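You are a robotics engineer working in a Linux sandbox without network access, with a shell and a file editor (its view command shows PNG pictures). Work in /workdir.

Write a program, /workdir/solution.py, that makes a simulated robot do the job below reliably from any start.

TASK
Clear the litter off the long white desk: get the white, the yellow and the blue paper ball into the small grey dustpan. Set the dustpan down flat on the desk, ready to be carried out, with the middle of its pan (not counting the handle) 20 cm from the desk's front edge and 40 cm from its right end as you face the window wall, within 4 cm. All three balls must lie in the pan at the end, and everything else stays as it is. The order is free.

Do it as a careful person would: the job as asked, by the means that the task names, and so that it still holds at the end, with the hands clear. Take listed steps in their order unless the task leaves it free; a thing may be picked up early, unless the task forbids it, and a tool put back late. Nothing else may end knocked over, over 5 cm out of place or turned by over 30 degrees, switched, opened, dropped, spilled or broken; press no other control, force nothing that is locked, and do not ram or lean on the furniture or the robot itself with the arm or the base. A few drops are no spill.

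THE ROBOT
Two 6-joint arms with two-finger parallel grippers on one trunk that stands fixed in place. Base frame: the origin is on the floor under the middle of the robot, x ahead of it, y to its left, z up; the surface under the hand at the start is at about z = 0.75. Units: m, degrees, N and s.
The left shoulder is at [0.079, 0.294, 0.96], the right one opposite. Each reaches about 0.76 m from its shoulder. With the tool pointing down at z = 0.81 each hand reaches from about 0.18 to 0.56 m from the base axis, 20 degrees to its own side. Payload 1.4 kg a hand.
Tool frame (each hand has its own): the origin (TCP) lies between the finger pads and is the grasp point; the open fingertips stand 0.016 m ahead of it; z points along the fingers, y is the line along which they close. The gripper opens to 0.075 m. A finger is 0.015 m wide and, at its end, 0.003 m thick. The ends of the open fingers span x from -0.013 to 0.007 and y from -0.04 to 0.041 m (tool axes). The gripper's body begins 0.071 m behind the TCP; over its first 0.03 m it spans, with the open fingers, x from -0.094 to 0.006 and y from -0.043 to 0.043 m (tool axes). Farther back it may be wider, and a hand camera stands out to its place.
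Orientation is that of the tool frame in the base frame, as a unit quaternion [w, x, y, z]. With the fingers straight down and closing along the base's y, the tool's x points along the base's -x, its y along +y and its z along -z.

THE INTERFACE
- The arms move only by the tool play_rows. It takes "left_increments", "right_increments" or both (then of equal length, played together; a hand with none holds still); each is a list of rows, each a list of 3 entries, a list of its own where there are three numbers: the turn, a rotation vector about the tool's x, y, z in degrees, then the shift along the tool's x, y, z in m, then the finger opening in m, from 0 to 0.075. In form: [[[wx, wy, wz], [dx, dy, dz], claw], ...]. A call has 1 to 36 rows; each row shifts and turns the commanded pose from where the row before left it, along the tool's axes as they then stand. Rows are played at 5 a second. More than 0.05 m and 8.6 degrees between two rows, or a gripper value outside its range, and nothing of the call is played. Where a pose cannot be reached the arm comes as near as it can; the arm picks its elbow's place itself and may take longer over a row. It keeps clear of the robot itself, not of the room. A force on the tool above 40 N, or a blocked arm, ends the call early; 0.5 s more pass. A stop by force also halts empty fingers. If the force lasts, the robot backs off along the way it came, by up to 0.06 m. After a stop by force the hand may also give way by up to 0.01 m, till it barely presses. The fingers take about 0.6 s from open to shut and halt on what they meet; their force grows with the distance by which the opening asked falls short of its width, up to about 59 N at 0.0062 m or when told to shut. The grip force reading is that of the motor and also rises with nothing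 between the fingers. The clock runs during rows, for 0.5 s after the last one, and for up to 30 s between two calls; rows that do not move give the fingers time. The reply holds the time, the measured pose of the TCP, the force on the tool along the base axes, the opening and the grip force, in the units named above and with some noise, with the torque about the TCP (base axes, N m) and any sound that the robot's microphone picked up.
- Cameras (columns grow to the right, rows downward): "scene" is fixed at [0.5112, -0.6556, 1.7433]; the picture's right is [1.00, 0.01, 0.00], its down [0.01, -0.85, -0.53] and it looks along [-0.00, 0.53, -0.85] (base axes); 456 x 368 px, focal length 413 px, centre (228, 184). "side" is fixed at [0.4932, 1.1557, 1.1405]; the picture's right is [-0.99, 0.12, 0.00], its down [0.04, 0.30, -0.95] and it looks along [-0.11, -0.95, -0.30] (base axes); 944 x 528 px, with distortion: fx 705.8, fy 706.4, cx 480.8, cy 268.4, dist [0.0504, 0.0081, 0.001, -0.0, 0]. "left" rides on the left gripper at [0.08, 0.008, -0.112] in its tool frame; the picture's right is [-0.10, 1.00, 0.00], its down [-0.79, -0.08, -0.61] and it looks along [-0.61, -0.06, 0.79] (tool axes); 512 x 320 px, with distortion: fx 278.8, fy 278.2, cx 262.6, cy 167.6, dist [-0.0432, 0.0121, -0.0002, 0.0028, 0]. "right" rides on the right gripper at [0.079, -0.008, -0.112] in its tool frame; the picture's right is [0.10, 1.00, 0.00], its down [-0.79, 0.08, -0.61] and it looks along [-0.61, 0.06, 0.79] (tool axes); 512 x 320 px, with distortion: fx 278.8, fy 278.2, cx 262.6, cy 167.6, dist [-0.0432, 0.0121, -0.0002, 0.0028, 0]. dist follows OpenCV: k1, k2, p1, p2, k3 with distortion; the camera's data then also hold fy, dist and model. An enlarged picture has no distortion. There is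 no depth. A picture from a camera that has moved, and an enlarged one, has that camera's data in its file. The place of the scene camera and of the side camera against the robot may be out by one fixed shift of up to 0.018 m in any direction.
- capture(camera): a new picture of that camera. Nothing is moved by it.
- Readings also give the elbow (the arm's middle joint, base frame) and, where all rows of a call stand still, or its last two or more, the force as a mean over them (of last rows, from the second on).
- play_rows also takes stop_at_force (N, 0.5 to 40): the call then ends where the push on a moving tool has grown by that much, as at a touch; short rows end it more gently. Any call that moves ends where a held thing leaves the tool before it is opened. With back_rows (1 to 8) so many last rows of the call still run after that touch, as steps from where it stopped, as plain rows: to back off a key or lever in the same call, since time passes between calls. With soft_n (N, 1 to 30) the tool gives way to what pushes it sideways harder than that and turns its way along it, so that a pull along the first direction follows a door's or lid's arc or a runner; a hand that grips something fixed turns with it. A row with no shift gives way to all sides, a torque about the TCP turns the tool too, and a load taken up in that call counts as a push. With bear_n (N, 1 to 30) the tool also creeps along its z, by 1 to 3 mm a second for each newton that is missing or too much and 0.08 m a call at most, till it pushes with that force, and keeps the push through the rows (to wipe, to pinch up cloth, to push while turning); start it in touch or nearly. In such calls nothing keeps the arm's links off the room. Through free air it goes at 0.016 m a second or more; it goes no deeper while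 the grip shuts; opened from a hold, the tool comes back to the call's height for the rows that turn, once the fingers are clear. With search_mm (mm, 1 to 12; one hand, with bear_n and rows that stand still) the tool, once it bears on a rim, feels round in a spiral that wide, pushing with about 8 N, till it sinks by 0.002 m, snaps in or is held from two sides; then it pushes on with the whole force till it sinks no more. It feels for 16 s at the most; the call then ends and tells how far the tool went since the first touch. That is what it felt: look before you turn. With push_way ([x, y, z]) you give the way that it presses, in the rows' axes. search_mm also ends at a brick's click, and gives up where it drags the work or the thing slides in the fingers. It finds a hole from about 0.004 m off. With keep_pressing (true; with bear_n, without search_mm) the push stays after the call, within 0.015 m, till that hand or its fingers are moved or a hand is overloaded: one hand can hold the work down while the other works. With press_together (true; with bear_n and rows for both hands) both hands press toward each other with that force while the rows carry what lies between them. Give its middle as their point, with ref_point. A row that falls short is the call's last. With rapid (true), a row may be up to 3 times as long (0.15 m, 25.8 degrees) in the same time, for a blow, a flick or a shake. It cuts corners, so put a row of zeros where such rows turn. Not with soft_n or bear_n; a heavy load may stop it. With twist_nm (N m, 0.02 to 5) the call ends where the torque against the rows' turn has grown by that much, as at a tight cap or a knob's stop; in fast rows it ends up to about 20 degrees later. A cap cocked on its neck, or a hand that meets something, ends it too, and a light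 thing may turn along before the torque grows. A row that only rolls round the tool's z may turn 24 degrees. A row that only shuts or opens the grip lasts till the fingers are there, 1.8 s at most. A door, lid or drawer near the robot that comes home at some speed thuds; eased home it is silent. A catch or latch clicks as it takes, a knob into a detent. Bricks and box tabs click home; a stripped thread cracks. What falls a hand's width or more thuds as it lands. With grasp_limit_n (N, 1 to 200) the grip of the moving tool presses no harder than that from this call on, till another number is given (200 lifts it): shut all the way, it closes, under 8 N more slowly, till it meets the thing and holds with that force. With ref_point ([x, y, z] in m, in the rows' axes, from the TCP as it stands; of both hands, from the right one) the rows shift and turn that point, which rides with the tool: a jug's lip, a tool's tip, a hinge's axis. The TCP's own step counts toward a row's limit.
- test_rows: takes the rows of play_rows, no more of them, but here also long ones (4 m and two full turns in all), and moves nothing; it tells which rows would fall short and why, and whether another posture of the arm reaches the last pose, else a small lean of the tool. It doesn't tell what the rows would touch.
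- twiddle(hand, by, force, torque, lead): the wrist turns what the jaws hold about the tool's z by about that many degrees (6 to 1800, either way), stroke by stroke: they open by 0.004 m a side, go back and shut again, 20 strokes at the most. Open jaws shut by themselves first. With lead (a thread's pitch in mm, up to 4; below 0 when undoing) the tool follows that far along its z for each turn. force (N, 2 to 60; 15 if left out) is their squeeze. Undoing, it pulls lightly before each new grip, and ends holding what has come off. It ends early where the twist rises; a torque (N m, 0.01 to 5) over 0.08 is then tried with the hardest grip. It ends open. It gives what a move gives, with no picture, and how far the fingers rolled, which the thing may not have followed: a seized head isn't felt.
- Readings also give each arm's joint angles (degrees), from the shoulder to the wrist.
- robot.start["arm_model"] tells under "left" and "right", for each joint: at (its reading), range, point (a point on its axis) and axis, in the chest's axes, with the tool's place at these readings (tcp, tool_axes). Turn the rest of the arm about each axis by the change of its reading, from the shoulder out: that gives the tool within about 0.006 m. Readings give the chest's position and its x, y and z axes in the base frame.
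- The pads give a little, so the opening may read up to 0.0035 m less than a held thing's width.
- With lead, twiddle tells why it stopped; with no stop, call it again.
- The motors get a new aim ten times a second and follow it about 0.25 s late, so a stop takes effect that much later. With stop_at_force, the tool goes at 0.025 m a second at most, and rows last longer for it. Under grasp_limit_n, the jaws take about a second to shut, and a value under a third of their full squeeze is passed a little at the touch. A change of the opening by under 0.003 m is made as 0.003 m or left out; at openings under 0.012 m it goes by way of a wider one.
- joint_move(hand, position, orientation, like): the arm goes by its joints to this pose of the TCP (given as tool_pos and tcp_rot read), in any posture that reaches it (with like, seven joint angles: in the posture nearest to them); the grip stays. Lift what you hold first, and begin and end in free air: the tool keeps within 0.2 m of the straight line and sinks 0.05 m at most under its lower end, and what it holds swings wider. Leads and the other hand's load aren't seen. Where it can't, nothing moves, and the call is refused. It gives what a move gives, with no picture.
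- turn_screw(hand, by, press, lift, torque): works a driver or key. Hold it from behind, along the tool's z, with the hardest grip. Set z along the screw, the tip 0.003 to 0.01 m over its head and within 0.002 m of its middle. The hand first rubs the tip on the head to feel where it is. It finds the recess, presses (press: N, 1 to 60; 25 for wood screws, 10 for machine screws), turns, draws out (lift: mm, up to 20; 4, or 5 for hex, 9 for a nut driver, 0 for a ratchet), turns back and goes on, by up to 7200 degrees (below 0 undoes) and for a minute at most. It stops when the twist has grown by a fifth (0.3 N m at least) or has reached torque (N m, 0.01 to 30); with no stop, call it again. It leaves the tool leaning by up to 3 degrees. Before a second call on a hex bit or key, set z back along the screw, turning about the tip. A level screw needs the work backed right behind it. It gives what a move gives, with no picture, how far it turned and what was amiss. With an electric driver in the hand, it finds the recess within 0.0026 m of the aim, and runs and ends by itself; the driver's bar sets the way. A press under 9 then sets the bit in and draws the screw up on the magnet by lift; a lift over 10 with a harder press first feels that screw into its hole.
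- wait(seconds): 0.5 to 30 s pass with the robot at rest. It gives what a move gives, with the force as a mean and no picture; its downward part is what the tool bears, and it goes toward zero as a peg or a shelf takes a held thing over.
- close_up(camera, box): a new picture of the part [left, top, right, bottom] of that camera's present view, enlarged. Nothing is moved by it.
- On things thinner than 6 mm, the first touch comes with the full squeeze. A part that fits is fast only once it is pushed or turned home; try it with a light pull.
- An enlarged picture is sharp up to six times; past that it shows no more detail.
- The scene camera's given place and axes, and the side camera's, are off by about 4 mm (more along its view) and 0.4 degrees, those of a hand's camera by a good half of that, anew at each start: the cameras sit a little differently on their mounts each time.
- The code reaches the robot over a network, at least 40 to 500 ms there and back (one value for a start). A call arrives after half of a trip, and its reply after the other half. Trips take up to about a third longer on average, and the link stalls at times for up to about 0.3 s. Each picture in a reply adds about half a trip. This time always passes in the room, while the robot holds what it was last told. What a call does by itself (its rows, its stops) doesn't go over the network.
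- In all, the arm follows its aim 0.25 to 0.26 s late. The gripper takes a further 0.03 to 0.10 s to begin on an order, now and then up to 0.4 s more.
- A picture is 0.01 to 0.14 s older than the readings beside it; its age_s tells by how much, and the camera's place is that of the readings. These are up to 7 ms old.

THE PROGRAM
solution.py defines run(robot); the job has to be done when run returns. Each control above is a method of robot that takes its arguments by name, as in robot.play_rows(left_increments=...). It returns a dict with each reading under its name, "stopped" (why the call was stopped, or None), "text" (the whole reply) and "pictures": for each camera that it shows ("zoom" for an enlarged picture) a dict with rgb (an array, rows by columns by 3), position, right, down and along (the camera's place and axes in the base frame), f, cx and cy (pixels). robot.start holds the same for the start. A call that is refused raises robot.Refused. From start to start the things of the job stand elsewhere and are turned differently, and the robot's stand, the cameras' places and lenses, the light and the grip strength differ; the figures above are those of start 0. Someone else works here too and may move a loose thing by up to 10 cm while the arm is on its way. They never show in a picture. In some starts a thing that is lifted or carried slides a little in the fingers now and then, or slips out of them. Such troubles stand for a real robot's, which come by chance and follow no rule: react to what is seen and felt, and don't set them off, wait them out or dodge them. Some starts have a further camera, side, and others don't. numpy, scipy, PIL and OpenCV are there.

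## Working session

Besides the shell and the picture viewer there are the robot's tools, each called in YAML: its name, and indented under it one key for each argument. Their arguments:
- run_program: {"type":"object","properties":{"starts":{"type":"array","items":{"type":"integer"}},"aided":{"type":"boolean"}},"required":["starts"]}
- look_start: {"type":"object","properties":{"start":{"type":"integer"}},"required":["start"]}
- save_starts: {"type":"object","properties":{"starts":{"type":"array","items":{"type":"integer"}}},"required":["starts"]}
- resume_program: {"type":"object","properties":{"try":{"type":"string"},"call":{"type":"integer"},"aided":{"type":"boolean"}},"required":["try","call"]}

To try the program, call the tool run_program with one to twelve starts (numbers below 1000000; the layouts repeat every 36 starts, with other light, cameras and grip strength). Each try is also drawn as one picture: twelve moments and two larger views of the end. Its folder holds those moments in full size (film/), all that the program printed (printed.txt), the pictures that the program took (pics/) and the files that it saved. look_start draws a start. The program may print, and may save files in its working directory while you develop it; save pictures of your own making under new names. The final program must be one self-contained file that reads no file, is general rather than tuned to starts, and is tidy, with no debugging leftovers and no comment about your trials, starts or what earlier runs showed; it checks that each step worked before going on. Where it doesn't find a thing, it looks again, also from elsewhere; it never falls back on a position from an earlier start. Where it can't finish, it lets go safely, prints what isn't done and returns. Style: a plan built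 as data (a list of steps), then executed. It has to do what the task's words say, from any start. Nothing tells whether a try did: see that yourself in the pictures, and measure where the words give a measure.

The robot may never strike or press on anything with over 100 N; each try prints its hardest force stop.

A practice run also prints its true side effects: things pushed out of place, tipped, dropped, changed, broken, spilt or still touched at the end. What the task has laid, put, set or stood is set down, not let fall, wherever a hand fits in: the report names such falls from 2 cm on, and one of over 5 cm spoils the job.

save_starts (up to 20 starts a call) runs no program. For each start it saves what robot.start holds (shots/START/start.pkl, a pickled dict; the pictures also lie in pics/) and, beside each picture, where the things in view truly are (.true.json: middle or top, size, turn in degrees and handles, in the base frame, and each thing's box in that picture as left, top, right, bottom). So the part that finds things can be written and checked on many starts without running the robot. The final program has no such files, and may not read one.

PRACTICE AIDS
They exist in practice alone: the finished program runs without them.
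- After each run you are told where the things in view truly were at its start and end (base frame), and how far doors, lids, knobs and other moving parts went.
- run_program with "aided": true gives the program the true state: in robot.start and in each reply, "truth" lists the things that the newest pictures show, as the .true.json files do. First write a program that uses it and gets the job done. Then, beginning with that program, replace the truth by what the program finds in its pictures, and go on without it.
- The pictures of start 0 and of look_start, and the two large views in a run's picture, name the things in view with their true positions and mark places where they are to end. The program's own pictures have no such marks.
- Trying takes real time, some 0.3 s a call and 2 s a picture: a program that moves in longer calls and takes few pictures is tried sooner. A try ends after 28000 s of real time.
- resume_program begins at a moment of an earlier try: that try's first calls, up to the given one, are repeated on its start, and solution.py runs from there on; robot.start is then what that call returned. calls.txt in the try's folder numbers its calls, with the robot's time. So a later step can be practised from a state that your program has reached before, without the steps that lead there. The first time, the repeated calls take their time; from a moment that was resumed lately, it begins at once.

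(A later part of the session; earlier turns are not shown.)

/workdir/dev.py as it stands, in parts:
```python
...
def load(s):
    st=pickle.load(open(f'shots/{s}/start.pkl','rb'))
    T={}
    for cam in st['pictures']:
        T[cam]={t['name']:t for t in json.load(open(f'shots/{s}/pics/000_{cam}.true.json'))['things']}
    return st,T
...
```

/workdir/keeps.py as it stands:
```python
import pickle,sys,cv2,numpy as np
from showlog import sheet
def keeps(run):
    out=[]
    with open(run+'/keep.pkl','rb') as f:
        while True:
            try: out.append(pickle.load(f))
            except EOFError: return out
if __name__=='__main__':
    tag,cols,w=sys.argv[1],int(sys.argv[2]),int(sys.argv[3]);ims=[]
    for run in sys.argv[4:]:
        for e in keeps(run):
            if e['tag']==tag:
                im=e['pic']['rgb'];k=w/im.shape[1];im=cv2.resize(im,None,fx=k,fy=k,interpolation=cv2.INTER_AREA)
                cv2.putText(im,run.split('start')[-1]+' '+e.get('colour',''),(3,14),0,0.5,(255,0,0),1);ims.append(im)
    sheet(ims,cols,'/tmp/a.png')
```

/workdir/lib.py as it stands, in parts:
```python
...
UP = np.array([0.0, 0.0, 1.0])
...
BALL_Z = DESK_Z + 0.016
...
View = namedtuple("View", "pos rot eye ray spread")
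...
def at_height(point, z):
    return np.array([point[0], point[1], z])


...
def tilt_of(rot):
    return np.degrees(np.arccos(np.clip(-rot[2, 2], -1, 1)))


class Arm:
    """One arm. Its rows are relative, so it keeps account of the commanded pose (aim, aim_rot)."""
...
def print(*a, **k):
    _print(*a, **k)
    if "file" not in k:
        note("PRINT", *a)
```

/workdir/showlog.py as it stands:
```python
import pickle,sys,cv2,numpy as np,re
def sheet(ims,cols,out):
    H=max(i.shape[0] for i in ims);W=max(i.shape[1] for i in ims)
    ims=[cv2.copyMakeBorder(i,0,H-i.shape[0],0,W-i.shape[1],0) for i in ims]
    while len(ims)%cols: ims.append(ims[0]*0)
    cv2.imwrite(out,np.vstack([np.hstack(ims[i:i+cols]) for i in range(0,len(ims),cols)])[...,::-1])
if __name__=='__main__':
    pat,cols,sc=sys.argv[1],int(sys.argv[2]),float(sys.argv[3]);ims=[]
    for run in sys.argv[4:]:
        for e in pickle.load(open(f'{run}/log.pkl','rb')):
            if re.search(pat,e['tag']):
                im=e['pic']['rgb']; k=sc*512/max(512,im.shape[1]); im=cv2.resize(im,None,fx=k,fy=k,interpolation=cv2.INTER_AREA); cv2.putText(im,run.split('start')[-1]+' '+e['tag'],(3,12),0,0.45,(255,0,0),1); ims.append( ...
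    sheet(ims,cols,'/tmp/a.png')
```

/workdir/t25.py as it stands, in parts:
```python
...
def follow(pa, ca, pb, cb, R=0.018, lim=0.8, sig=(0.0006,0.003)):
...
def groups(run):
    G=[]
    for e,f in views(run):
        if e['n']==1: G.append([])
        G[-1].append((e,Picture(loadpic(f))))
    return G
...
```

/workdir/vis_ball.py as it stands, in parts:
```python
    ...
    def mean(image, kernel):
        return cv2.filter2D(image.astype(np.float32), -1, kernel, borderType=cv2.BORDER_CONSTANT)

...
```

```bash
cd /workdir; cat > t26.py <<'E'
import pickle,sys,numpy as np
from lib import *
from dev import load
from keeps import keeps
np.set_printoptions(precision=1,suppress=True,linewidth=170)
class R: pass
def dataset(run):
    K=keeps(run);D=[];cur=[]
    for e in K:
        if e['tag']=='view':
            if e['n']==1: cur=[]
            cur.append(e)
        if e['tag']=='grasp':
            t=e['truth'].get(e['colour']+' paper ball')
            if t and cur[0]['joints'][0]>-90 and cur[0]['view'][2][1]>0:
                for c in cur: D.append((c,np.array(t['centre'])))
    return D
for run in sys.argv[1:]:
    s=run.split('start')[1]
    r=R(); r.start=load(int(s)%36)[0]; arm=Arm(r,'left')
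    def fk(q):
        spin,shift=np.eye(3),np.zeros(3)
        for axis,pivot,angle in zip(arm.axes,arm.pivots,q-arm.rest):
            j=Rot.from_rotvec(axis*angle).as_matrix(); spin,shift=spin@j,shift+spin@(pivot-j@pivot)
        return spin@arm.rest_pos+shift,spin@arm.rest_rot
    D=dataset(run)
    def pose(x,e):
        q=np.radians(np.array(e['joints'])[[0,1,3,4,5,6]])
        p0,r0=fk(q); dq=x[:6].copy(); dq[0]+=np.radians(0.11)*{1:1,2:-1,3:-1,4:0,5:0}[e['n']]*x[9]
        p1,r1=fk(q+dq)
        return e['view'][0]+p1-p0+x[6:9],r1@r0.T@e['view'][1]
    def res(x):
        out=[]
        for e,b in D:
            pos,rot=pose(x,e); _,_,eye,ray,_=e['view']
            out.append(np.cross(rot.T@(b-pos)-eye,ray)*(0.3 if e['n']==5 else 1))
        return np.concatenate(out+[x[:6]*0.005,x[6:9]*0.1,[(x[9]-1)*1e-3]])*1000
    b=least_squares(res,np.r_[np.zeros(9),1],x_scale=0.01); x=b.x
    print(run,'rms %.2f'%np.sqrt(b.cost/len(D)),'dq',np.degrees(x[:6]),'shift',x[6:9]*1000,x[9])
    for e,t in D:
        pos,rot=pose(x,e); _,_,eye,ray,_=e['view']
        ih=rot.T@(t-pos); m=ih-eye; m=m-ray*(m@ray)
        tip=pos+rot@[0.004,0,0.016]
        print('  ',e['colour'][:3],e['n'],'in hand',ih*1000,'resid',m*1000,'off',(pos-e['view'][0])*1000,'tip h %.0f'%((tip[2]-0.75)*1000),'lean %.1f'%(tilt_of(rot)-tilt_of(e['view'][1])), np.array(e['joints'])[[0,1,3,4,5,6]])
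E
python t26.py runs/016_start{28,6,29,32}
```

```text
runs/016_start28 rms 1.59 dq [-0.6  0.9  0.7  4.  -3.8  3.5] shift [24.9 11.4 10.9] -0.8292543856286573
   whi 1 in hand [-29.5 -12.2 151.6] resid [-0.3 -1.7 -0.2] off [2.9 4.8 2.3] tip h 145 lean -4.7 [ 6.8 32.9 77.4 56.7 90.2  0.2]
   whi 2 in hand [ 9.  65.7 89.3] resid [-1.2 -1.5  0. ] off [0.9 8.1 1.2] tip h 94 lean -4.8 [16.5 45.5 67.9 52.3 90.2  0.6]
   whi 3 in hand [11.8  0.3 92. ] resid [-0.1 -2.4 -0.1] off [1.6 4.7 1.2] tip h 92 lean -4.8 [ 8.3 45.7 68.  52.1 90.2  0.7]
   whi 4 in hand [ 4.4 -3.5 28.4] resid [-1.   0.4 -0.5] off [0.1 5.7 1.2] tip h 28 lean -4.8 [ 8.5 50.6 74.2 40.5 90.2  0.1]
   whi 5 in hand [ 1.8 -2.2  3.3] resid [-1.2  1.5 -0.7] off [-0.4  6.2  1.2] tip h 3 lean -5.4 [ 9.4 54.4 73.2 38.7 91.8  1.2]
   yel 1 in hand [-27.9 -14.7 158.8] resid [ 0.5 -1.2  0.1] off [ 2.3 10.9 -4.4] tip h 130 lean -5.3 [20.9 28.5 89.4 31.5 90.3  0.4]
   yel 2 in hand [18.  69.5 81.8] resid [-1.  -2.2  0.4] off [ 1.7 13.8 -5.6] tip h 87 lean -5.4 [29.7 49.  65.2 35.2 90.6  1. ]
   yel 3 in hand [20.1 -1.  85.4] resid [ 1.9 -2.4  0.5] off [ 1.6 10.8 -5.7] tip h 85 lean -5.4 [22.3 48.8 65.9 34.6 90.6  0.8]
   yel 4 in hand [ 4.6 -5.4 31.2] resid [ 1.2 -3.6  0.4] off [ 1.  12.1 -7.2] tip h 29 lean -5.3 [22.3 50.6 77.9 15.6 90.3  0.1]
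   yel 5 in hand [ 2.9 -5.6  4.3] resid [-1.1 -2.4 -0.9] off [ 0.5 12.5 -6.7] tip h 5 lean -5.4 [22.5 57.7 69.3 19.4 90.6  0.4]
   yel 1 in hand [-34.7 -11.7 157.7] resid [-0.9  3.2 -0.1] off [ 2.2 10.8  0.3] tip h 146 lean -5.0 [21.3 35.9 72.4 54.1 90.1  0.5]
   yel 2 in hand [12.6 71.3 86.8] resid [ 1.3  2.7 -0.4] off [ 1.4 14.2 -1.1] tip h 92 lean -5.1 [30.7 53.7 53.4 54.1 90.3  1.1]
   yel 3 in hand [13.9  3.9 90.9] resid [1.2 2.2 0.5] off [ 1.2 11.  -1. ] tip h 91 lean -5.1 [23.1 53.6 53.9 54.  90.5  1.1]
   yel 4 in hand [ 1.4  0.8 26.2] resid [0.6 2.1 0.5] off [-0.1 12.5 -2.6] tip h 25 lean -5.1 [23.3 52.1 72.9 31.2 89.9  0.1]
   yel 5 in hand [12.3  2.   2.3] resid [-0.4  3.9  0.1] off [-0.2 12.9 -3.5] tip h 6 lean -5.3 [23.6 56.7 68.6 29.3 90.4  0.2]
   blu 1 in hand [-29.9 -16.2 149.1] resid [-0.8  0.9 -0.2] off [  4.2   8.8 -11.4] tip h 82 lean -5.4 [ 14.8  33.  104.4  -9.   90.3   0.4]
   blu 2 in hand [16.6 74.6 66.2] resid [-0.9  2.  -1. ] off [  4.1  10.7 -13.2] tip h 66 lean -5.5 [23.  52.7 72.6  3.  90.9  0.8]
   blu 3 in hand [19.9  2.3 70.7] resid [0.2 0.9 0.1] off [  4.3   8.4 -13.2] tip h 65 lean -5.5 [16.5 52.9 72.6  2.8 90.9  0.7]
   blu 4 in hand [-1.5 -0.3 30. ] resid [-0.2 -0.4 -0.1] off [  4.1   9.6 -13.9] tip h 21 lean -5.4 [16.5 59.7 72.3 -6.5 90.1  0.2]
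   blu 5 in hand [10.  -0.6 -8. ] resid [-0.6  1.3 -0.3] off [  4.7   9.9 -15.2] tip h 6 lean -5.5 [16.7 69.5 57.6 -3.9 90.2  0.2]
runs/016_start6 rms 1.58 dq [ 1.  -0.8  1.5  3.7  1.4 -2. ] shift [21.3  1.2 -5.1] -0.8100460035063317
   whi 1 in hand [-37.   -8.2 156. ] resid [-0.6 -1.9 -0.4] off [  0.9  10.1 -10.6] tip h 134 lean -4.4 [27.6 30.9 81.8 42.6 90.4  0.3]
   whi 2 in hand [30.6 69.1 82.3] resid [ 0.1 -0.1  0. ] off [ 1.6  9.8 -9.6] tip h 85 lean -4.4 [35.7 53.8 54.1 47.3 90.2  0.5]
   whi 3 in hand [19.1  0.9 79.7] resid [ 0.8 -1.4  0.2] off [ 0.6  7.2 -9.5] tip h 81 lean -4.4 [28.3 53.9 54.8 47.  90.2  0.3]
   whi 4 in hand [-6.1 -3.4 29.1] resid [0.9 1.7 0.7] off [  0.3   8.2 -11.6] tip h 23 lean -4.4 [27.6 48.7 79.7 20.3 90.   0.1]
   whi 5 in hand [ 4.1 -0.5  4. ] resid [ 1.7 -0.2  1.2] off [  0.6   7.8 -12.1] tip h 6 lean -4.4 [27.9 53.3 76.1 17.2 90.1  0.2]
   blu 1 in hand [-41.   -7.  154.1] resid [-1.3 -0.  -0.6] off [  1.5   4.8 -17.8] tip h 79 lean -4.4 [ 17.6  30.4 107.1  -8.2  90.5   0.5]
   blu 2 in hand [26.9 76.  71.3] resid [-2.1 -0.7 -0.3] off [  2.    3.5 -17.2] tip h 68 lean -4.4 [24.7 51.6 72.7  5.  90.4  0.6]
   blu 3 in hand [19.4  3.7 73.2] resid [-1.4 -0.6 -0.5] off [  1.9   1.3 -17.2] tip h 67 lean -4.4 [18.2 51.5 73.   4.9 90.3  0.3]
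   blu 4 in hand [-0.8 -5.7 39.3] resid [-3.3 -2.2 -1.8] off [  2.9   1.5 -18.2] tip h 27 lean -4.4 [ 17.3  55.2  80.2 -11.8  90.1   0.1]
   blu 5 in hand [ 3.8 -3.7 -1.5] resid [-2.  -0.1 -1.3] off [  3.8   0.6 -18.5] tip h 6 lean -4.4 [ 17.4  64.8  67.7 -10.7  90.    0.1]
   yel 1 in hand [-41.2  -7.8 153.6] resid [2.  2.7 1.1] off [  2.2   7.1 -18. ] tip h 77 lean -4.4 [ 24.7  31.6 106.7 -10.   90.4   0.4]
   yel 2 in hand [29.9 79.3 70.2] resid [ 1.   1.1 -0.2] off [  2.6   5.6 -17.5] tip h 69 lean -4.4 [32.2 53.1 70.5  4.6 90.6  0.6]
   yel 3 in hand [21.7  5.7 72.3] resid [1.3 1.1 0.4] off [  2.2   3.6 -17.3] tip h 67 lean -4.4 [25.7 53.  70.8  4.8 90.6  0.5]
   yel 4 in hand [-2.8 -2.4 38.9] resid [2.5 0.1 1.5] off [  3.2   3.7 -18.3] tip h 25 lean -4.4 [ 24.8  56.7  78.1 -11.5  90.2   0.2]
   yel 5 in hand [ 1.1 -2.3  5. ] resid [ 2.3 -0.1  1.6] off [  3.7   2.9 -18.3] tip h 7 lean -4.4 [24.7 65.  66.5 -9.  90.1  0.2]
runs/016_start29 rms 0.95 dq [-0.3  2.4 -2.1  1.5 -0.1 -1.7] shift [ 0.1 -8.  16.8] 0.016869878239213744
   whi 1 in hand [-20.2  -8.1 166.5] resid [-1.2  0.1 -0.4] off [ 2.9 -5.4  9.3] tip h 159 lean -1.8 [20.6 29.9 80.4 56.3 90.2  0.4]
   whi 2 in hand [ 11.7  72.9 100.9] resid [ 0.5  1.9 -0.4] off [ 2.2 -5.   7.6] tip h 100 lean -1.8 [30.4 40.6 76.3 49.  90.1  0.7]
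   whi 3 in hand [  5.9  -0.  100.4] resid [-0.5 -0.9 -0.2] off [ 1.7 -4.7  7.5] tip h 99 lean -1.8 [21.5 40.7 76.5 48.5 90.2  0.6]
   whi 4 in hand [ 6.2 -1.4 34.9] resid [-0.9  1.6 -0.3] off [ 0.5 -4.2  6.4] tip h 35 lean -1.8 [21.4 48.7 77.4 39.3 90.1  0.2]
   whi 5 in hand [2.7 1.  5.4] resid [0.4 0.1 0.3] off [-0.2 -3.9  6. ] tip h 5 lean -1.8 [21.7 53.  76.4 36.6 90.1  0.3]
   blu 1 in hand [ -9.7  -7.3 169. ] resid [0.8 0.7 0.3] off [ 2.5 -4.9  7.5] tip h 154 lean -1.8 [15.8 33.3 77.  47.1 90.3  0.3]
   blu 2 in hand [15.4 73.9 96. ] resid [-0.  -1.   0.3] off [ 1.4 -4.2  5.5] tip h 94 lean -1.8 [24.4 47.1 67.1 43.5 90.2  0.4]
   blu 3 in hand [10.1 -1.2 97. ] resid [ 1.  -1.5  0.3] off [ 0.8 -4.1  5.5] tip h 94 lean -1.8 [16.4 47.2 66.9 43.4 90.3  0.5]
   blu 4 in hand [-0.9 -1.  44.3] resid [ 1.4 -1.6  0.7] off [-0.4 -3.7  4.8] tip h 41 lean -1.8 [16.3 54.  66.7 37.5 90.2  0.4]
   blu 5 in hand [ 2.3 -3.3  4.8] resid [ 1.  -0.5  0.7] off [-1.6 -3.3  4. ] tip h 5 lean -1.8 [16.1 61.4 60.8 35.6 90.1  0.3]
   yel 1 in hand [-23.9 -10.1 172.6] resid [-0.5 -0.6 -0.2] off [ 4.  -5.2  4.7] tip h 97 lean -1.8 [ 21.1  31.2 107.7 -10.1  90.6   0.3]
   yel 2 in hand [12.  78.9 98.6] resid [-0.3  0.6 -0.3] off [ 2.9 -4.5  2.1] tip h 73 lean -1.8 [28.8 47.6 84.5 -3.7 90.9  0.4]
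   yel 3 in hand [  6.1  -2.1 101.2] resid [-0.1 -0.1 -0. ] off [ 2.4 -4.2  2.1] tip h 73 lean -1.8 [21.8 47.7 84.2 -3.3 90.8  0.5]
   yel 4 in hand [ 3.6  1.  42.1] resid [-0.2  0.9 -0. ] off [ 0.4 -3.1  0.5] tip h 33 lean -1.8 [21.8 62.2 65.6  1.  90.1  0.3]
   yel 5 in hand [-0.8  0.8  2. ] resid [0.9 0.2 0.7] off [-1.4 -2.2 -0.4] tip h 3 lean -1.8 [21.8 74.2 48.   6.5 90.1  0.3]
runs/016_start32 rms 1.03 dq [ 1.4 -0.8  1.  -5.1  2.1  5.1] shift [-17.8   9.6  -1.4] -0.5617903242954004
   whi 1 in hand [ -3.7  -8.5 166.2] resid [ 0.5 -0.2  0.1] off [-2.3 -2.3  4.9] tip h 146 lean 5.0 [ 9.4 31.4 81.2 45.1 90.1  0.2]
   whi 2 in hand [ -2.7  86.7 102.3] resid [1.6 0.9 0.3] off [-4.7 -6.6  5.3] tip h 91 lean 5.0 [18.8 42.4 76.  40.  90.3  0.6]
   whi 3 in hand [  1.    4.3 102.6] resid [0.2 0.4 0.1] off [-2.5 -4.5  5.4] tip h 92 lean 5.0 [10.4 42.5 75.7 39.8 90.5  0.8]
   whi 4 in hand [-2.1  0.3 53.8] resid [-0.5  0.2 -0.3] off [-1.5 -4.5  4.5] tip h 48 lean 5.0 [ 9.7 54.4 63.4 44.  90.   0.5]
   whi 5 in hand [-11.4   0.2  12.8] resid [0.8 1.4 0.7] off [-1.2 -4.7  4.5] tip h 7 lean 5.0 [ 9.6 60.5 61.4 40.5 90.   0.4]
   whi 1 in hand [ -2.8  -2.7 175.5] resid [ 0.4 -0.2  0.1] off [-8.2 -7.4  5.1] tip h 152 lean 5.0 [32.5 30.9 80.9 45.3 90.6  0.6]
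   whi 2 in hand [ -1.8  85.  106.5] resid [1.  0.7 0.2] off [-11.8 -10.4   5.4] tip h 93 lean 5.0 [40.8 42.9 74.8 40.4 90.   0.1]
   whi 3 in hand [  0.7   5.2 106.2] resid [-0.6 -0.9 -0.2] off [-9.  -9.4  5.5] tip h 93 lean 5.0 [32.7 43.1 74.5 40.3 90.2  0.2]
   whi 4 in hand [-5.3 -1.8 53.3] resid [-0.6 -0.9 -0.3] off [-8.2 -9.4  5.2] tip h 44 lean 5.0 [31.7 53.1 67.4 39.4 89.8  0. ]
   whi 5 in hand [-7.6 -2.4 12.1] resid [-1.  -7.4 -0.9] off [ -8.  -10.    5.4] tip h 6 lean 5.0 [31.6 60.6 62.1 37.4 89.9  0. ]
   yel 1 in hand [  6.5  -0.4 179.3] resid [-0.7  1.5 -0.1] off [-11.   -4.8  14. ] tip h 111 lean 5.0 [ 23.6  29.9 108.3  -8.5  90.2   0.2]
   yel 2 in hand [ -5.6  90.9 122.5] resid [-1.2  0.5 -0.6] off [-13.7  -7.7  14.5] tip h 75 lean 4.9 [30.9 41.8 97.3 -9.  89.7  0.1]
   yel 3 in hand [ -0.5   4.5 124.9] resid [-0.2  1.1 -0. ] off [-11.5  -7.   14.5] tip h 75 lean 5.0 [23.5 41.9 97.1 -8.9 89.7  0.1]
   yel 4 in hand [ 1.8  0.6 56. ] resid [1.  1.6 0.5] off [-10.6  -8.2  14.7] tip h 38 lean 5.0 [23.1 57.9 74.8 -1.1 89.8  0.1]
   yel 5 in hand [-6.   1.4 14. ] resid [2.4 2.9 1.9] off [-10.3  -9.1  15. ] tip h 7 lean 5.0 [23.1 68.6 60.8  2.1 89.8  0.1]
   blu 1 in hand [ 10.4  -6.1 176.9] resid [-0.7 -0.7 -0.2] off [-8.7 -3.9 14.6] tip h 110 lean 5.0 [ 12.6  35.  101.1  -7.7  89.9   0.2]
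   blu 2 in hand [ -2.1  87.5 123.6] resid [-1.2 -2.   0.3] off [-10.8  -7.2  15. ] tip h 76 lean 4.9 [20.1 46.3 89.7 -7.1 89.8  0.2]
   blu 3 in hand [  2.3   1.4 126. ] resid [ 0.3 -1.2  0.1] off [-8.8 -6.2 15. ] tip h 76 lean 5.0 [13.1 46.3 89.7 -7.1 90.   0.1]
   blu 4 in hand [ 0.9 -1.  54.5] resid [ 0.9 -0.6  0.4] off [-7.1 -7.4 14.8] tip h 37 lean 5.0 [12.8 64.8 61.   6.2 90.   0. ]
   blu 5 in hand [-7.9 -0.8 14.1] resid [ 1.6 -0.1  1.1] off [-6.5 -8.2 15.1] tip h 5 lean 5.0 [12.7 76.9 43.8 11.  90.   0. ]
```

```bash
cd /workdir; cat > t27.py <<'E'
import pickle,sys,numpy as np,os
from lib import *
from dev import load
from keeps import keeps
from t25 import follow,groups
np.set_printoptions(precision=1,suppress=True,linewidth=170)
class R: pass
r=R(); r.start=load(0)[0]; ARM=Arm(r,'left')
def fk(q,arm=ARM):
    spin,shift=np.eye(3),np.zeros(3)
    for axis,pivot,angle in zip(arm.axes,arm.pivots,q-arm.rest):
        j=Rot.from_rotvec(axis*angle).as_matrix(); spin,shift=spin@j,shift+spin@(pivot-j@pivot)
    return spin@arm.rest_pos+shift,spin@arm.rest_rot
def jac(q,arm=ARM):
    spin,shift,P,A=np.eye(3),np.zeros(3),[],[]
    for axis,pivot,angle in zip(arm.axes,arm.pivots,q-arm.rest):
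        P.append(spin@pivot+shift);A.append(spin@axis)
        j=Rot.from_rotvec(axis*angle).as_matrix(); spin,shift=spin@j,shift+spin@(pivot-j@pivot)
    tool=spin@arm.rest_pos+shift
    return np.cross(A,tool-np.array(P)).T,np.array(A).T
def Q(e): return np.radians(np.array(e['joints'])[[0,1,3,4,5,6]])
SG={1:-1,2:1,3:1,4:0,5:0}
def pose(x,e):
    q=Q(e); p0,r0=fk(q); dq=x[:6].copy(); dq[0]+=np.radians(0.11)*SG[e['n']]
    p1,r1=fk(q+dq)
    return e['view'][0]+p1-p0+x[6:9],r1@r0.T@e['view'][1]
def prepare(run):
    if os.path.exists(run+'/prep.pkl'): return pickle.load(open(run+'/prep.pkl','rb'))
    truth=[]
    for e in keeps(run):
        if e['tag']=='view' and e['n']==1: truth.append(None)
        if e['tag']=='grasp':
            t=e['truth'].get(e['colour']+' paper ball'); truth[-1]=t and np.array(t['centre'])
    G=[]
    for g,t in zip(groups(run),truth):
        if t is None or len(g)<5 or g[0][0]['view'][2][1]<0: continue
        V=[View(*e['view']) for e,p in g]; P=[p for e,p in g]; B=g[3][0]['ball']
        C=[p.position+v.rot@v.ray*np.linalg.norm(B-p.position) for v,p in zip(V,P)]
        for i,(e,p) in enumerate(g):
            e['reg']={Rr:V[i].ray if i==2 else follow(P[2],C[2],P[i],C[i],R=Rr/1000)[0]@V[i].rot for Rr in (14,16,18)}
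        G.append(([e for e,p in g],t))
    def res(x):
        out=[]
        for g,b in G:
            for e in g:
                pos,rot=pose(x,e); _,_,eye,ray,_=e['view']
                out.append(np.cross(rot.T@(b-pos)-eye,ray)*(0.3 if e['n']==5 else 1))
        return np.concatenate(out+[x[:6]*0.02,x[6:9]*0.02])*1000
    b=least_squares(res,np.zeros(9),x_scale=0.01); x=b.x
    for g,t in G:
        for e in g:
            pos,rot=pose(x,e); e['true_ih']=rot.T@(t-pos); e['true_lean']=tilt_of(rot)-tilt_of(e['view'][1]); e['off']=pos-e['view'][0]
    out=(G,x,np.sqrt(b.cost/len(G)/5)); pickle.dump(out,open(run+'/prep.pkl','wb')); return out
if __name__=='__main__':
    for run in sys.argv[1:]:
        G,x,rms=prepare(run)
        errs=[]
        for q in (ARM.rest,np.radians([20,45,85,50,90,20]),np.radians([20,50,65,65,90,20]),np.radians([0,30,100,50,90,0])):
            errs.append((fk(q+x[:6])[0]-fk(q)[0]+x[6:9])*1000)
        print(run,'rms %.2f'%rms,'dq',np.degrees(x[:6]),'shift',x[6:9]*1000,'err at',*errs)
E
python t27.py runs/016_start{28,6,29,32}
```

```text
runs/016_start28 rms 1.51 dq [-0.5  1.2  1.5  3.1 -3.9  3.4] shift [26.1 12.2 17.7] err at [ 5.5  7.3 11.2] [-0.4 10.6 10.2] [ 2.1 10.   8.8] [ 1.5  0.9 10.7]
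runs/016_start6 rms 1.52 dq [ 1.1 -0.8  1.9  3.3  1.2 -2. ] shift [22.5  2.2 -3.3] err at [ 0.7  9.3 -3.7] [-1.   8.8 -1.7] [ 0.1  7.6 -1.9] [-1.6  1.5 -1.9]
runs/016_start29 rms 0.87 dq [-0.4  3.4 -0.5 -0.2 -0.5 -2.1] shift [ 2.6 -7.6 34.3] err at [ 6.  -6.5 19.1] [-2.7 -2.9 14.3] [-0.7 -3.3 12.2] [-1.  -5.2 17.4]
runs/016_start32 rms 1.04 dq [ 1.4 -0.2  0.5 -4.7  1.8  5. ] shift [-18.4  10.1   3.1] err at [-2.6 -1.6 -0.5] [-3.6 -3.7  0. ] [-3.6 -4.6  0. ] [-0.9  3.3 -0. ]
```

```bash
cd /workdir; cat > t28.py <<'E'
import sys,numpy as np
from t27 import *
def ray_of(e,mode):
    return e['view'][3] if mode is None else e['reg'][mode]
SP={1:0.002,2:0.0008,3:0.0008,4:0.001}
def lever(g,L,mode,n=4,zs=0.011,sp=SP,ss=0.055):
    guess=g[0]['guess']
    def ih(x,e):
        pos,rot=e['view'][:2]; S=Rot.from_rotvec(x[3:]).as_matrix()
        return S.T@(rot.T@(x[:3]-pos)+[0,0,L])-[0,0,L]
    def res(x):
        rot=g[2]['view'][1]; b=x[:3]-rot@np.cross(x[3:],[0,0,L])
        return np.concatenate([np.cross(ih(x,e)-e['view'][2],ray_of(e,mode))/sp[e['n']] for e in g[:n]]+[(b-at_height(guess,BALL_Z))/[0.03,0.03,zs],x[3:]/ss])
    x=least_squares(res,np.append(guess,np.zeros(3)),x_scale=0.01).x
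    rot=g[4]['view'][1]
    return ih(x,g[4]),tilt_of(rot@Rot.from_rotvec(x[3:]).as_matrix())-tilt_of(rot)
J0=jac(ARM.rest)[0]
def joint(gs,mode,n=4,sq=(1,1.5,1.5,3.5,3,3),sh=0.007,sp=SP,zs=0.002,xy=0.004):
    Js={id(e):jac(Q(e)) for g in gs for e in g}
    def pose(x,e):
        Jp,Jr=Js[id(e)]; dq=x[:6].copy(); bl=np.radians(0.11)*SG[e['n']]
        return e['view'][0]+(Jp-J0)@dq+Jp[:,0]*bl+x[6:9],Rot.from_rotvec(Jr@dq+Jr[:,0]*bl).as_matrix()@e['view'][1]
    def res(x):
        out=[x[:6]/np.radians(sq),x[6:9]/sh,x[9:11]/0.012]
        for k,g in enumerate(gs):
            b=x[11+3*k:14+3*k]
            out.append((b-at_height(g[0]['guess'],BALL_Z)-[x[9],x[10],0])/[xy,xy,zs])
            for e in g[:n if g is gs[-1] else 4]:
                pos,rot=pose(x,e); out.append(np.cross(rot.T@(b-pos)-e['view'][2],ray_of(e,mode))/sp[e['n']])
        return np.concatenate(out)
    x=least_squares(res,np.concatenate([np.zeros(11)]+[g[0]['guess'] for g in gs]),x_scale=0.01).x
    e=gs[-1][4]; pos,rot=pose(x,e)
    return rot.T@(x[-3:]-pos),tilt_of(rot)-tilt_of(e['view'][1])
AX=np.array([-0.59,-0.06,0.805])
def report(name,fn,data):
    D=[];Ls=[];Pp=[]
    for G in data:
        gs=[g for g,t in G]
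        for k,g in enumerate(gs):
            ih,lean=fn(gs[:k+1]); d=ih-g[4]['true_ih']; D.append(d@AX*1000); Pp.append(np.linalg.norm(d-AX*(d@AX))*1000); Ls.append(lean-g[4]['true_lean'])
    D=np.array(D);print('%-22s'%name,'depth mean %.1f rms %.1f max %.1f perp %.1f lean rms %.1f'%(D.mean(),np.sqrt((D**2).mean()),np.abs(D).max(),np.sqrt(np.mean(np.square(Pp))),np.sqrt(np.mean(np.square(Ls)))),np.round(D).astype(int) if len(D)<20 else '')
if __name__=='__main__':
    data=[prepare(r)[0] for r in sys.argv[1:]]
    for mode in (None,14,16):
        for L in (0,0.2,0.3,0.4):
            report(f'lever {L} {mode}',lambda gs:lever(gs[-1],L,mode),data)
        report(f'joint one {mode}',lambda gs:joint(gs[-1:],mode),data)
        report(f'joint all {mode}',lambda gs:joint(gs,mode),data)
        report(f'joint all xy {mode}',lambda gs:joint(gs,mode,xy=0.03),data)
E
python t28.py runs/016_start{28,6,29,32}
```

```text
lever 0 None           depth mean 0.0 rms 8.6 max 12.5 perp 3.0 lean rms 2.3 [ 10   8  12  10   2   4   0   5  -2  -2 -12 -12 -11 -12]
lever 0.2 None         depth mean -1.0 rms 4.6 max 7.5 perp 2.7 lean rms 1.9 [ 0  4  5  7 -4  2 -2  3 -2 -1 -7 -6 -5 -7]
lever 0.3 None         depth mean -1.2 rms 3.5 max 5.4 perp 2.6 lean rms 1.8 [-4  3  3  5 -5  1 -3  1 -2 -1 -5 -3 -2 -5]
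lever 0.4 None         depth mean -1.2 rms 3.4 max 7.3 perp 2.7 lean rms 1.9 [-7  2  3  4 -6  1 -4 -2 -2 -1 -3 -1  1 -2]
joint one None         depth mean 0.6 rms 2.9 max 7.2 perp 2.3 lean rms 1.7 [-1  4  5  7 -2  3 -2 -2  1 -1 -2 -2  1  0]
joint all None         depth mean -1.6 rms 3.9 max 11.9 perp 1.8 lean rms 1.0 [ -1   0   1   4  -2   3   0  -2  -3 -12  -2  -3  -3  -2]
joint all xy None      depth mean -1.5 rms 3.6 max 6.6 perp 1.9 lean rms 1.0 [-2  0  1  5 -2  4  0 -1 -3 -6 -2 -2 -6 -7]
lever 0 14             depth mean -3.1 rms 9.4 max 17.0 perp 3.2 lean rms 2.1 [  8   5   2  10   5   1  -1 -12  -2   0 -16 -13 -17 -12]
lever 0.2 14           depth mean -3.6 rms 6.5 max 12.1 perp 3.1 lean rms 1.8 [ -1   1  -5   7   3  -2  -3 -12  -2   0 -10  -6 -12  -8]
lever 0.3 14           depth mean -3.6 rms 5.7 max 11.9 perp 3.1 lean rms 1.8 [ -5  -1  -7   5   3  -3  -4 -12  -2   0  -7  -2 -10  -6]
lever 0.4 14           depth mean -3.2 rms 5.3 max 12.0 perp 3.3 lean rms 1.8 [ -7  -1  -7   4   3  -4  -4 -12  -2   0  -5   1  -7  -4]
joint one 14           depth mean -1.3 rms 4.2 max 10.0 perp 2.7 lean rms 1.7 [ -2   1  -5   7   4  -2  -3 -10   1   0  -4  -1  -5  -1]
joint all 14           depth mean -2.5 rms 4.6 max 10.0 perp 2.3 lean rms 1.5 [ -2  -3  -6   3   4  -1  -1 -10   1  -9  -4  -4  -4  -1]
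joint all xy 14        depth mean -1.6 rms 4.1 max 9.9 perp 2.4 lean rms 1.6 [ -3  -3  -6   4   5  -1  -1 -10   3   0  -4  -2  -5   0]
lever 0 16             depth mean -0.7 rms 8.6 max 14.5 perp 3.2 lean rms 2.1 [ 10   7   4  13   7   3   2 -10  -1   2 -12 -10 -14 -10]
lever 0.2 16           depth mean -1.3 rms 5.3 max 10.0 perp 3.0 lean rms 1.8 [  1   3  -3   9   4   0   0 -10   0   3  -6  -3 -10  -5]
lever 0.3 16           depth mean -1.3 rms 4.6 max 10.2 perp 3.0 lean rms 1.8 [ -3   1  -5   8   4  -1  -1 -10   0   3  -4   0  -7  -3]
lever 0.4 16           depth mean -1.0 rms 4.4 max 10.5 perp 3.1 lean rms 1.8 [ -6   1  -5   6   4  -1  -2 -10  -1   3  -1   3  -4  -1]
joint one 16           depth mean 0.8 rms 4.1 max 9.6 perp 2.6 lean rms 1.8 [ 0  3 -3 10  5  1  0 -9  2  3  0  1 -2  1]
joint all 16           depth mean -0.6 rms 4.0 max 8.8 perp 2.2 lean rms 1.5 [ 0 -1 -4  6  5  1  1 -9  2 -7  0 -2 -2  1]
joint all xy 16        depth mean 0.6 rms 3.9 max 8.6 perp 2.4 lean rms 1.6 [-1  0 -4  7  6  1  1 -9  4  3  0  1 -3  1]
```

```bash
cd /workdir; cat > t29.py <<'E'
from t28 import *
def lever2(g,L,Lz,zs,n=4,sp=SP,ss=0.055):
    guess=g[0]['guess']; ref=g[n-1]['view'][1]
    def ih(x,e):
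        pos,rot=e['view'][:2]; S=Rot.from_rotvec(x[3:]).as_matrix(); d=np.cross(x[3:],[0,0,L])
        return S.T@(rot.T@(x[:3]+ref@d-pos)-d)
    def res(x):
        b=x[:3]+(ref@np.cross(x[3:],[0,0,Lz]))*UP
        return np.concatenate([np.cross(ih(x,e)-e['view'][2],e['view'][3])/sp[e['n']] for e in g[:n]]+[(b-at_height(guess,BALL_Z))/[0.03,0.03,zs],x[3:]/ss])
    x=least_squares(res,np.append(guess,np.zeros(3)),x_scale=0.01).x
    rot=g[4]['view'][1]
    return ih(x,g[4]),tilt_of(rot@Rot.from_rotvec(x[3:]).as_matrix())-tilt_of(rot)
data=[prepare(r)[0] for r in sys.argv[1:]]
for sp in ({1:.002,2:.0008,3:.0008,4:.001},{1:.001,2:.001,3:.001,4:.001}):
  print(sp)
  for L,Lz,zs in ((0.3,0,0.011),(0.3,0.2,0.011),(0.3,0.2,0.007),(0.35,0.2,0.007),(0.25,0.25,0.007)):
    report(f'lever {L} {Lz} {zs}',lambda gs:lever2(gs[-1],L,Lz,zs,sp=sp),data)
  report('joint one',lambda gs:joint(gs[-1:],None,sp=sp),data)
  report('joint one n3',lambda gs:joint(gs[-1:],None,sp=sp,n=3),data)
  report('joint one b',lambda gs:joint(gs[-1:],None,sp=sp,sq=(1,1,1,4,3,3.5),sh=0.006,xy=0.01),data)
  report('joint all b',lambda gs:joint(gs,None,sp=sp,sq=(1,1,1,4,3,3.5),sh=0.006,xy=0.01),data)
E
python t29.py runs/016_start{28,6,29,32}
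```

```text
{1: 0.002, 2: 0.0008, 3: 0.0008, 4: 0.001}
lever 0.3 0 0.011      depth mean -1.2 rms 3.4 max 5.4 perp 2.6 lean rms 1.8 [-4  3  3  5 -5  1 -3  1 -2 -1 -5 -3 -2 -4]
lever 0.3 0.2 0.011    depth mean -1.2 rms 3.3 max 6.1 perp 2.6 lean rms 1.8 [-5  2  3  5 -6  1 -4  1 -1 -1 -4 -1 -1 -4]
lever 0.3 0.2 0.007    depth mean -1.8 rms 3.6 max 6.4 perp 2.6 lean rms 1.8 [-6  2  2  5 -6  0 -4 -3 -2 -2 -4 -3 -1 -4]
lever 0.35 0.2 0.007   depth mean -1.9 rms 3.8 max 8.1 perp 2.6 lean rms 1.7 [-8  2  2  4 -6  0 -5 -5 -3 -2 -4 -1  1 -2]
lever 0.25 0.25 0.007  depth mean -1.6 rms 3.8 max 5.9 perp 2.6 lean rms 1.8 [-5  3  3  6 -5  1 -3 -2 -2 -2 -5 -3 -3 -5]
joint one              depth mean 0.6 rms 2.9 max 7.2 perp 2.3 lean rms 1.7 [-1  4  5  7 -2  3 -2 -2  1 -1 -2 -2  1  0]
joint one n3           depth mean 0.8 rms 3.8 max 8.3 perp 3.1 lean rms 1.8 [ 3  5  7  8  4 -2 -1 -2  0 -2 -2 -4 -1 -2]
joint one b            depth mean 0.3 rms 3.0 max 7.3 perp 2.3 lean rms 1.8 [-3  4  3  7 -3  3 -2 -2  1  0 -2 -2  1 -1]
joint all b            depth mean -1.7 rms 3.5 max 6.6 perp 1.9 lean rms 1.0 [-3  0  1  5 -3  3  0 -2 -2 -7 -2 -3 -5 -5]
{1: 0.001, 2: 0.001, 3: 0.001, 4: 0.001}
lever 0.3 0 0.011      depth mean -2.5 rms 4.4 max 8.1 perp 2.8 lean rms 1.9 [-7  1  3  5 -5 -1 -4  1 -2 -2 -6 -4 -6 -8]
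lever 0.3 0.2 0.011    depth mean -2.5 rms 4.3 max 7.6 perp 2.7 lean rms 1.8 [-8  1  2  5 -6 -2 -4  1 -2 -2 -5 -3 -5 -8]
lever 0.3 0.2 0.007    depth mean -2.9 rms 4.4 max 7.9 perp 2.7 lean rms 1.8 [-8  1  2  4 -6 -2 -4 -2 -2 -2 -5 -4 -5 -8]
lever 0.35 0.2 0.007   depth mean -2.9 rms 4.4 max 9.6 perp 2.7 lean rms 1.8 [-10   0   1   4  -7  -2  -5  -3  -2  -2  -4  -2  -3  -6]
lever 0.25 0.25 0.007  depth mean -2.8 rms 4.8 max 9.3 perp 2.7 lean rms 1.8 [-6  1  3  5 -5 -1 -4 -2 -2 -2 -6 -5 -7 -9]
joint one              depth mean 1.2 rms 3.0 max 7.5 perp 2.3 lean rms 1.8 [-2  4  6  7 -2  1 -2  1  2  1 -1 -1  2  0]
joint one n3           depth mean 0.8 rms 3.8 max 8.2 perp 3.0 lean rms 1.8 [ 3  5  7  8  3 -3 -2  0  0 -1 -2 -4 -1 -2]
joint one b            depth mean 1.0 rms 3.1 max 7.7 perp 2.3 lean rms 1.9 [-3  4  5  8 -2  2 -2  0  2  2 -1 -1  2  0]
joint all b            depth mean -1.0 rms 2.8 max 5.3 perp 1.9 lean rms 1.3 [-3  0  1  5 -2  2 -1  0  1 -3 -1 -2 -5 -5]
```

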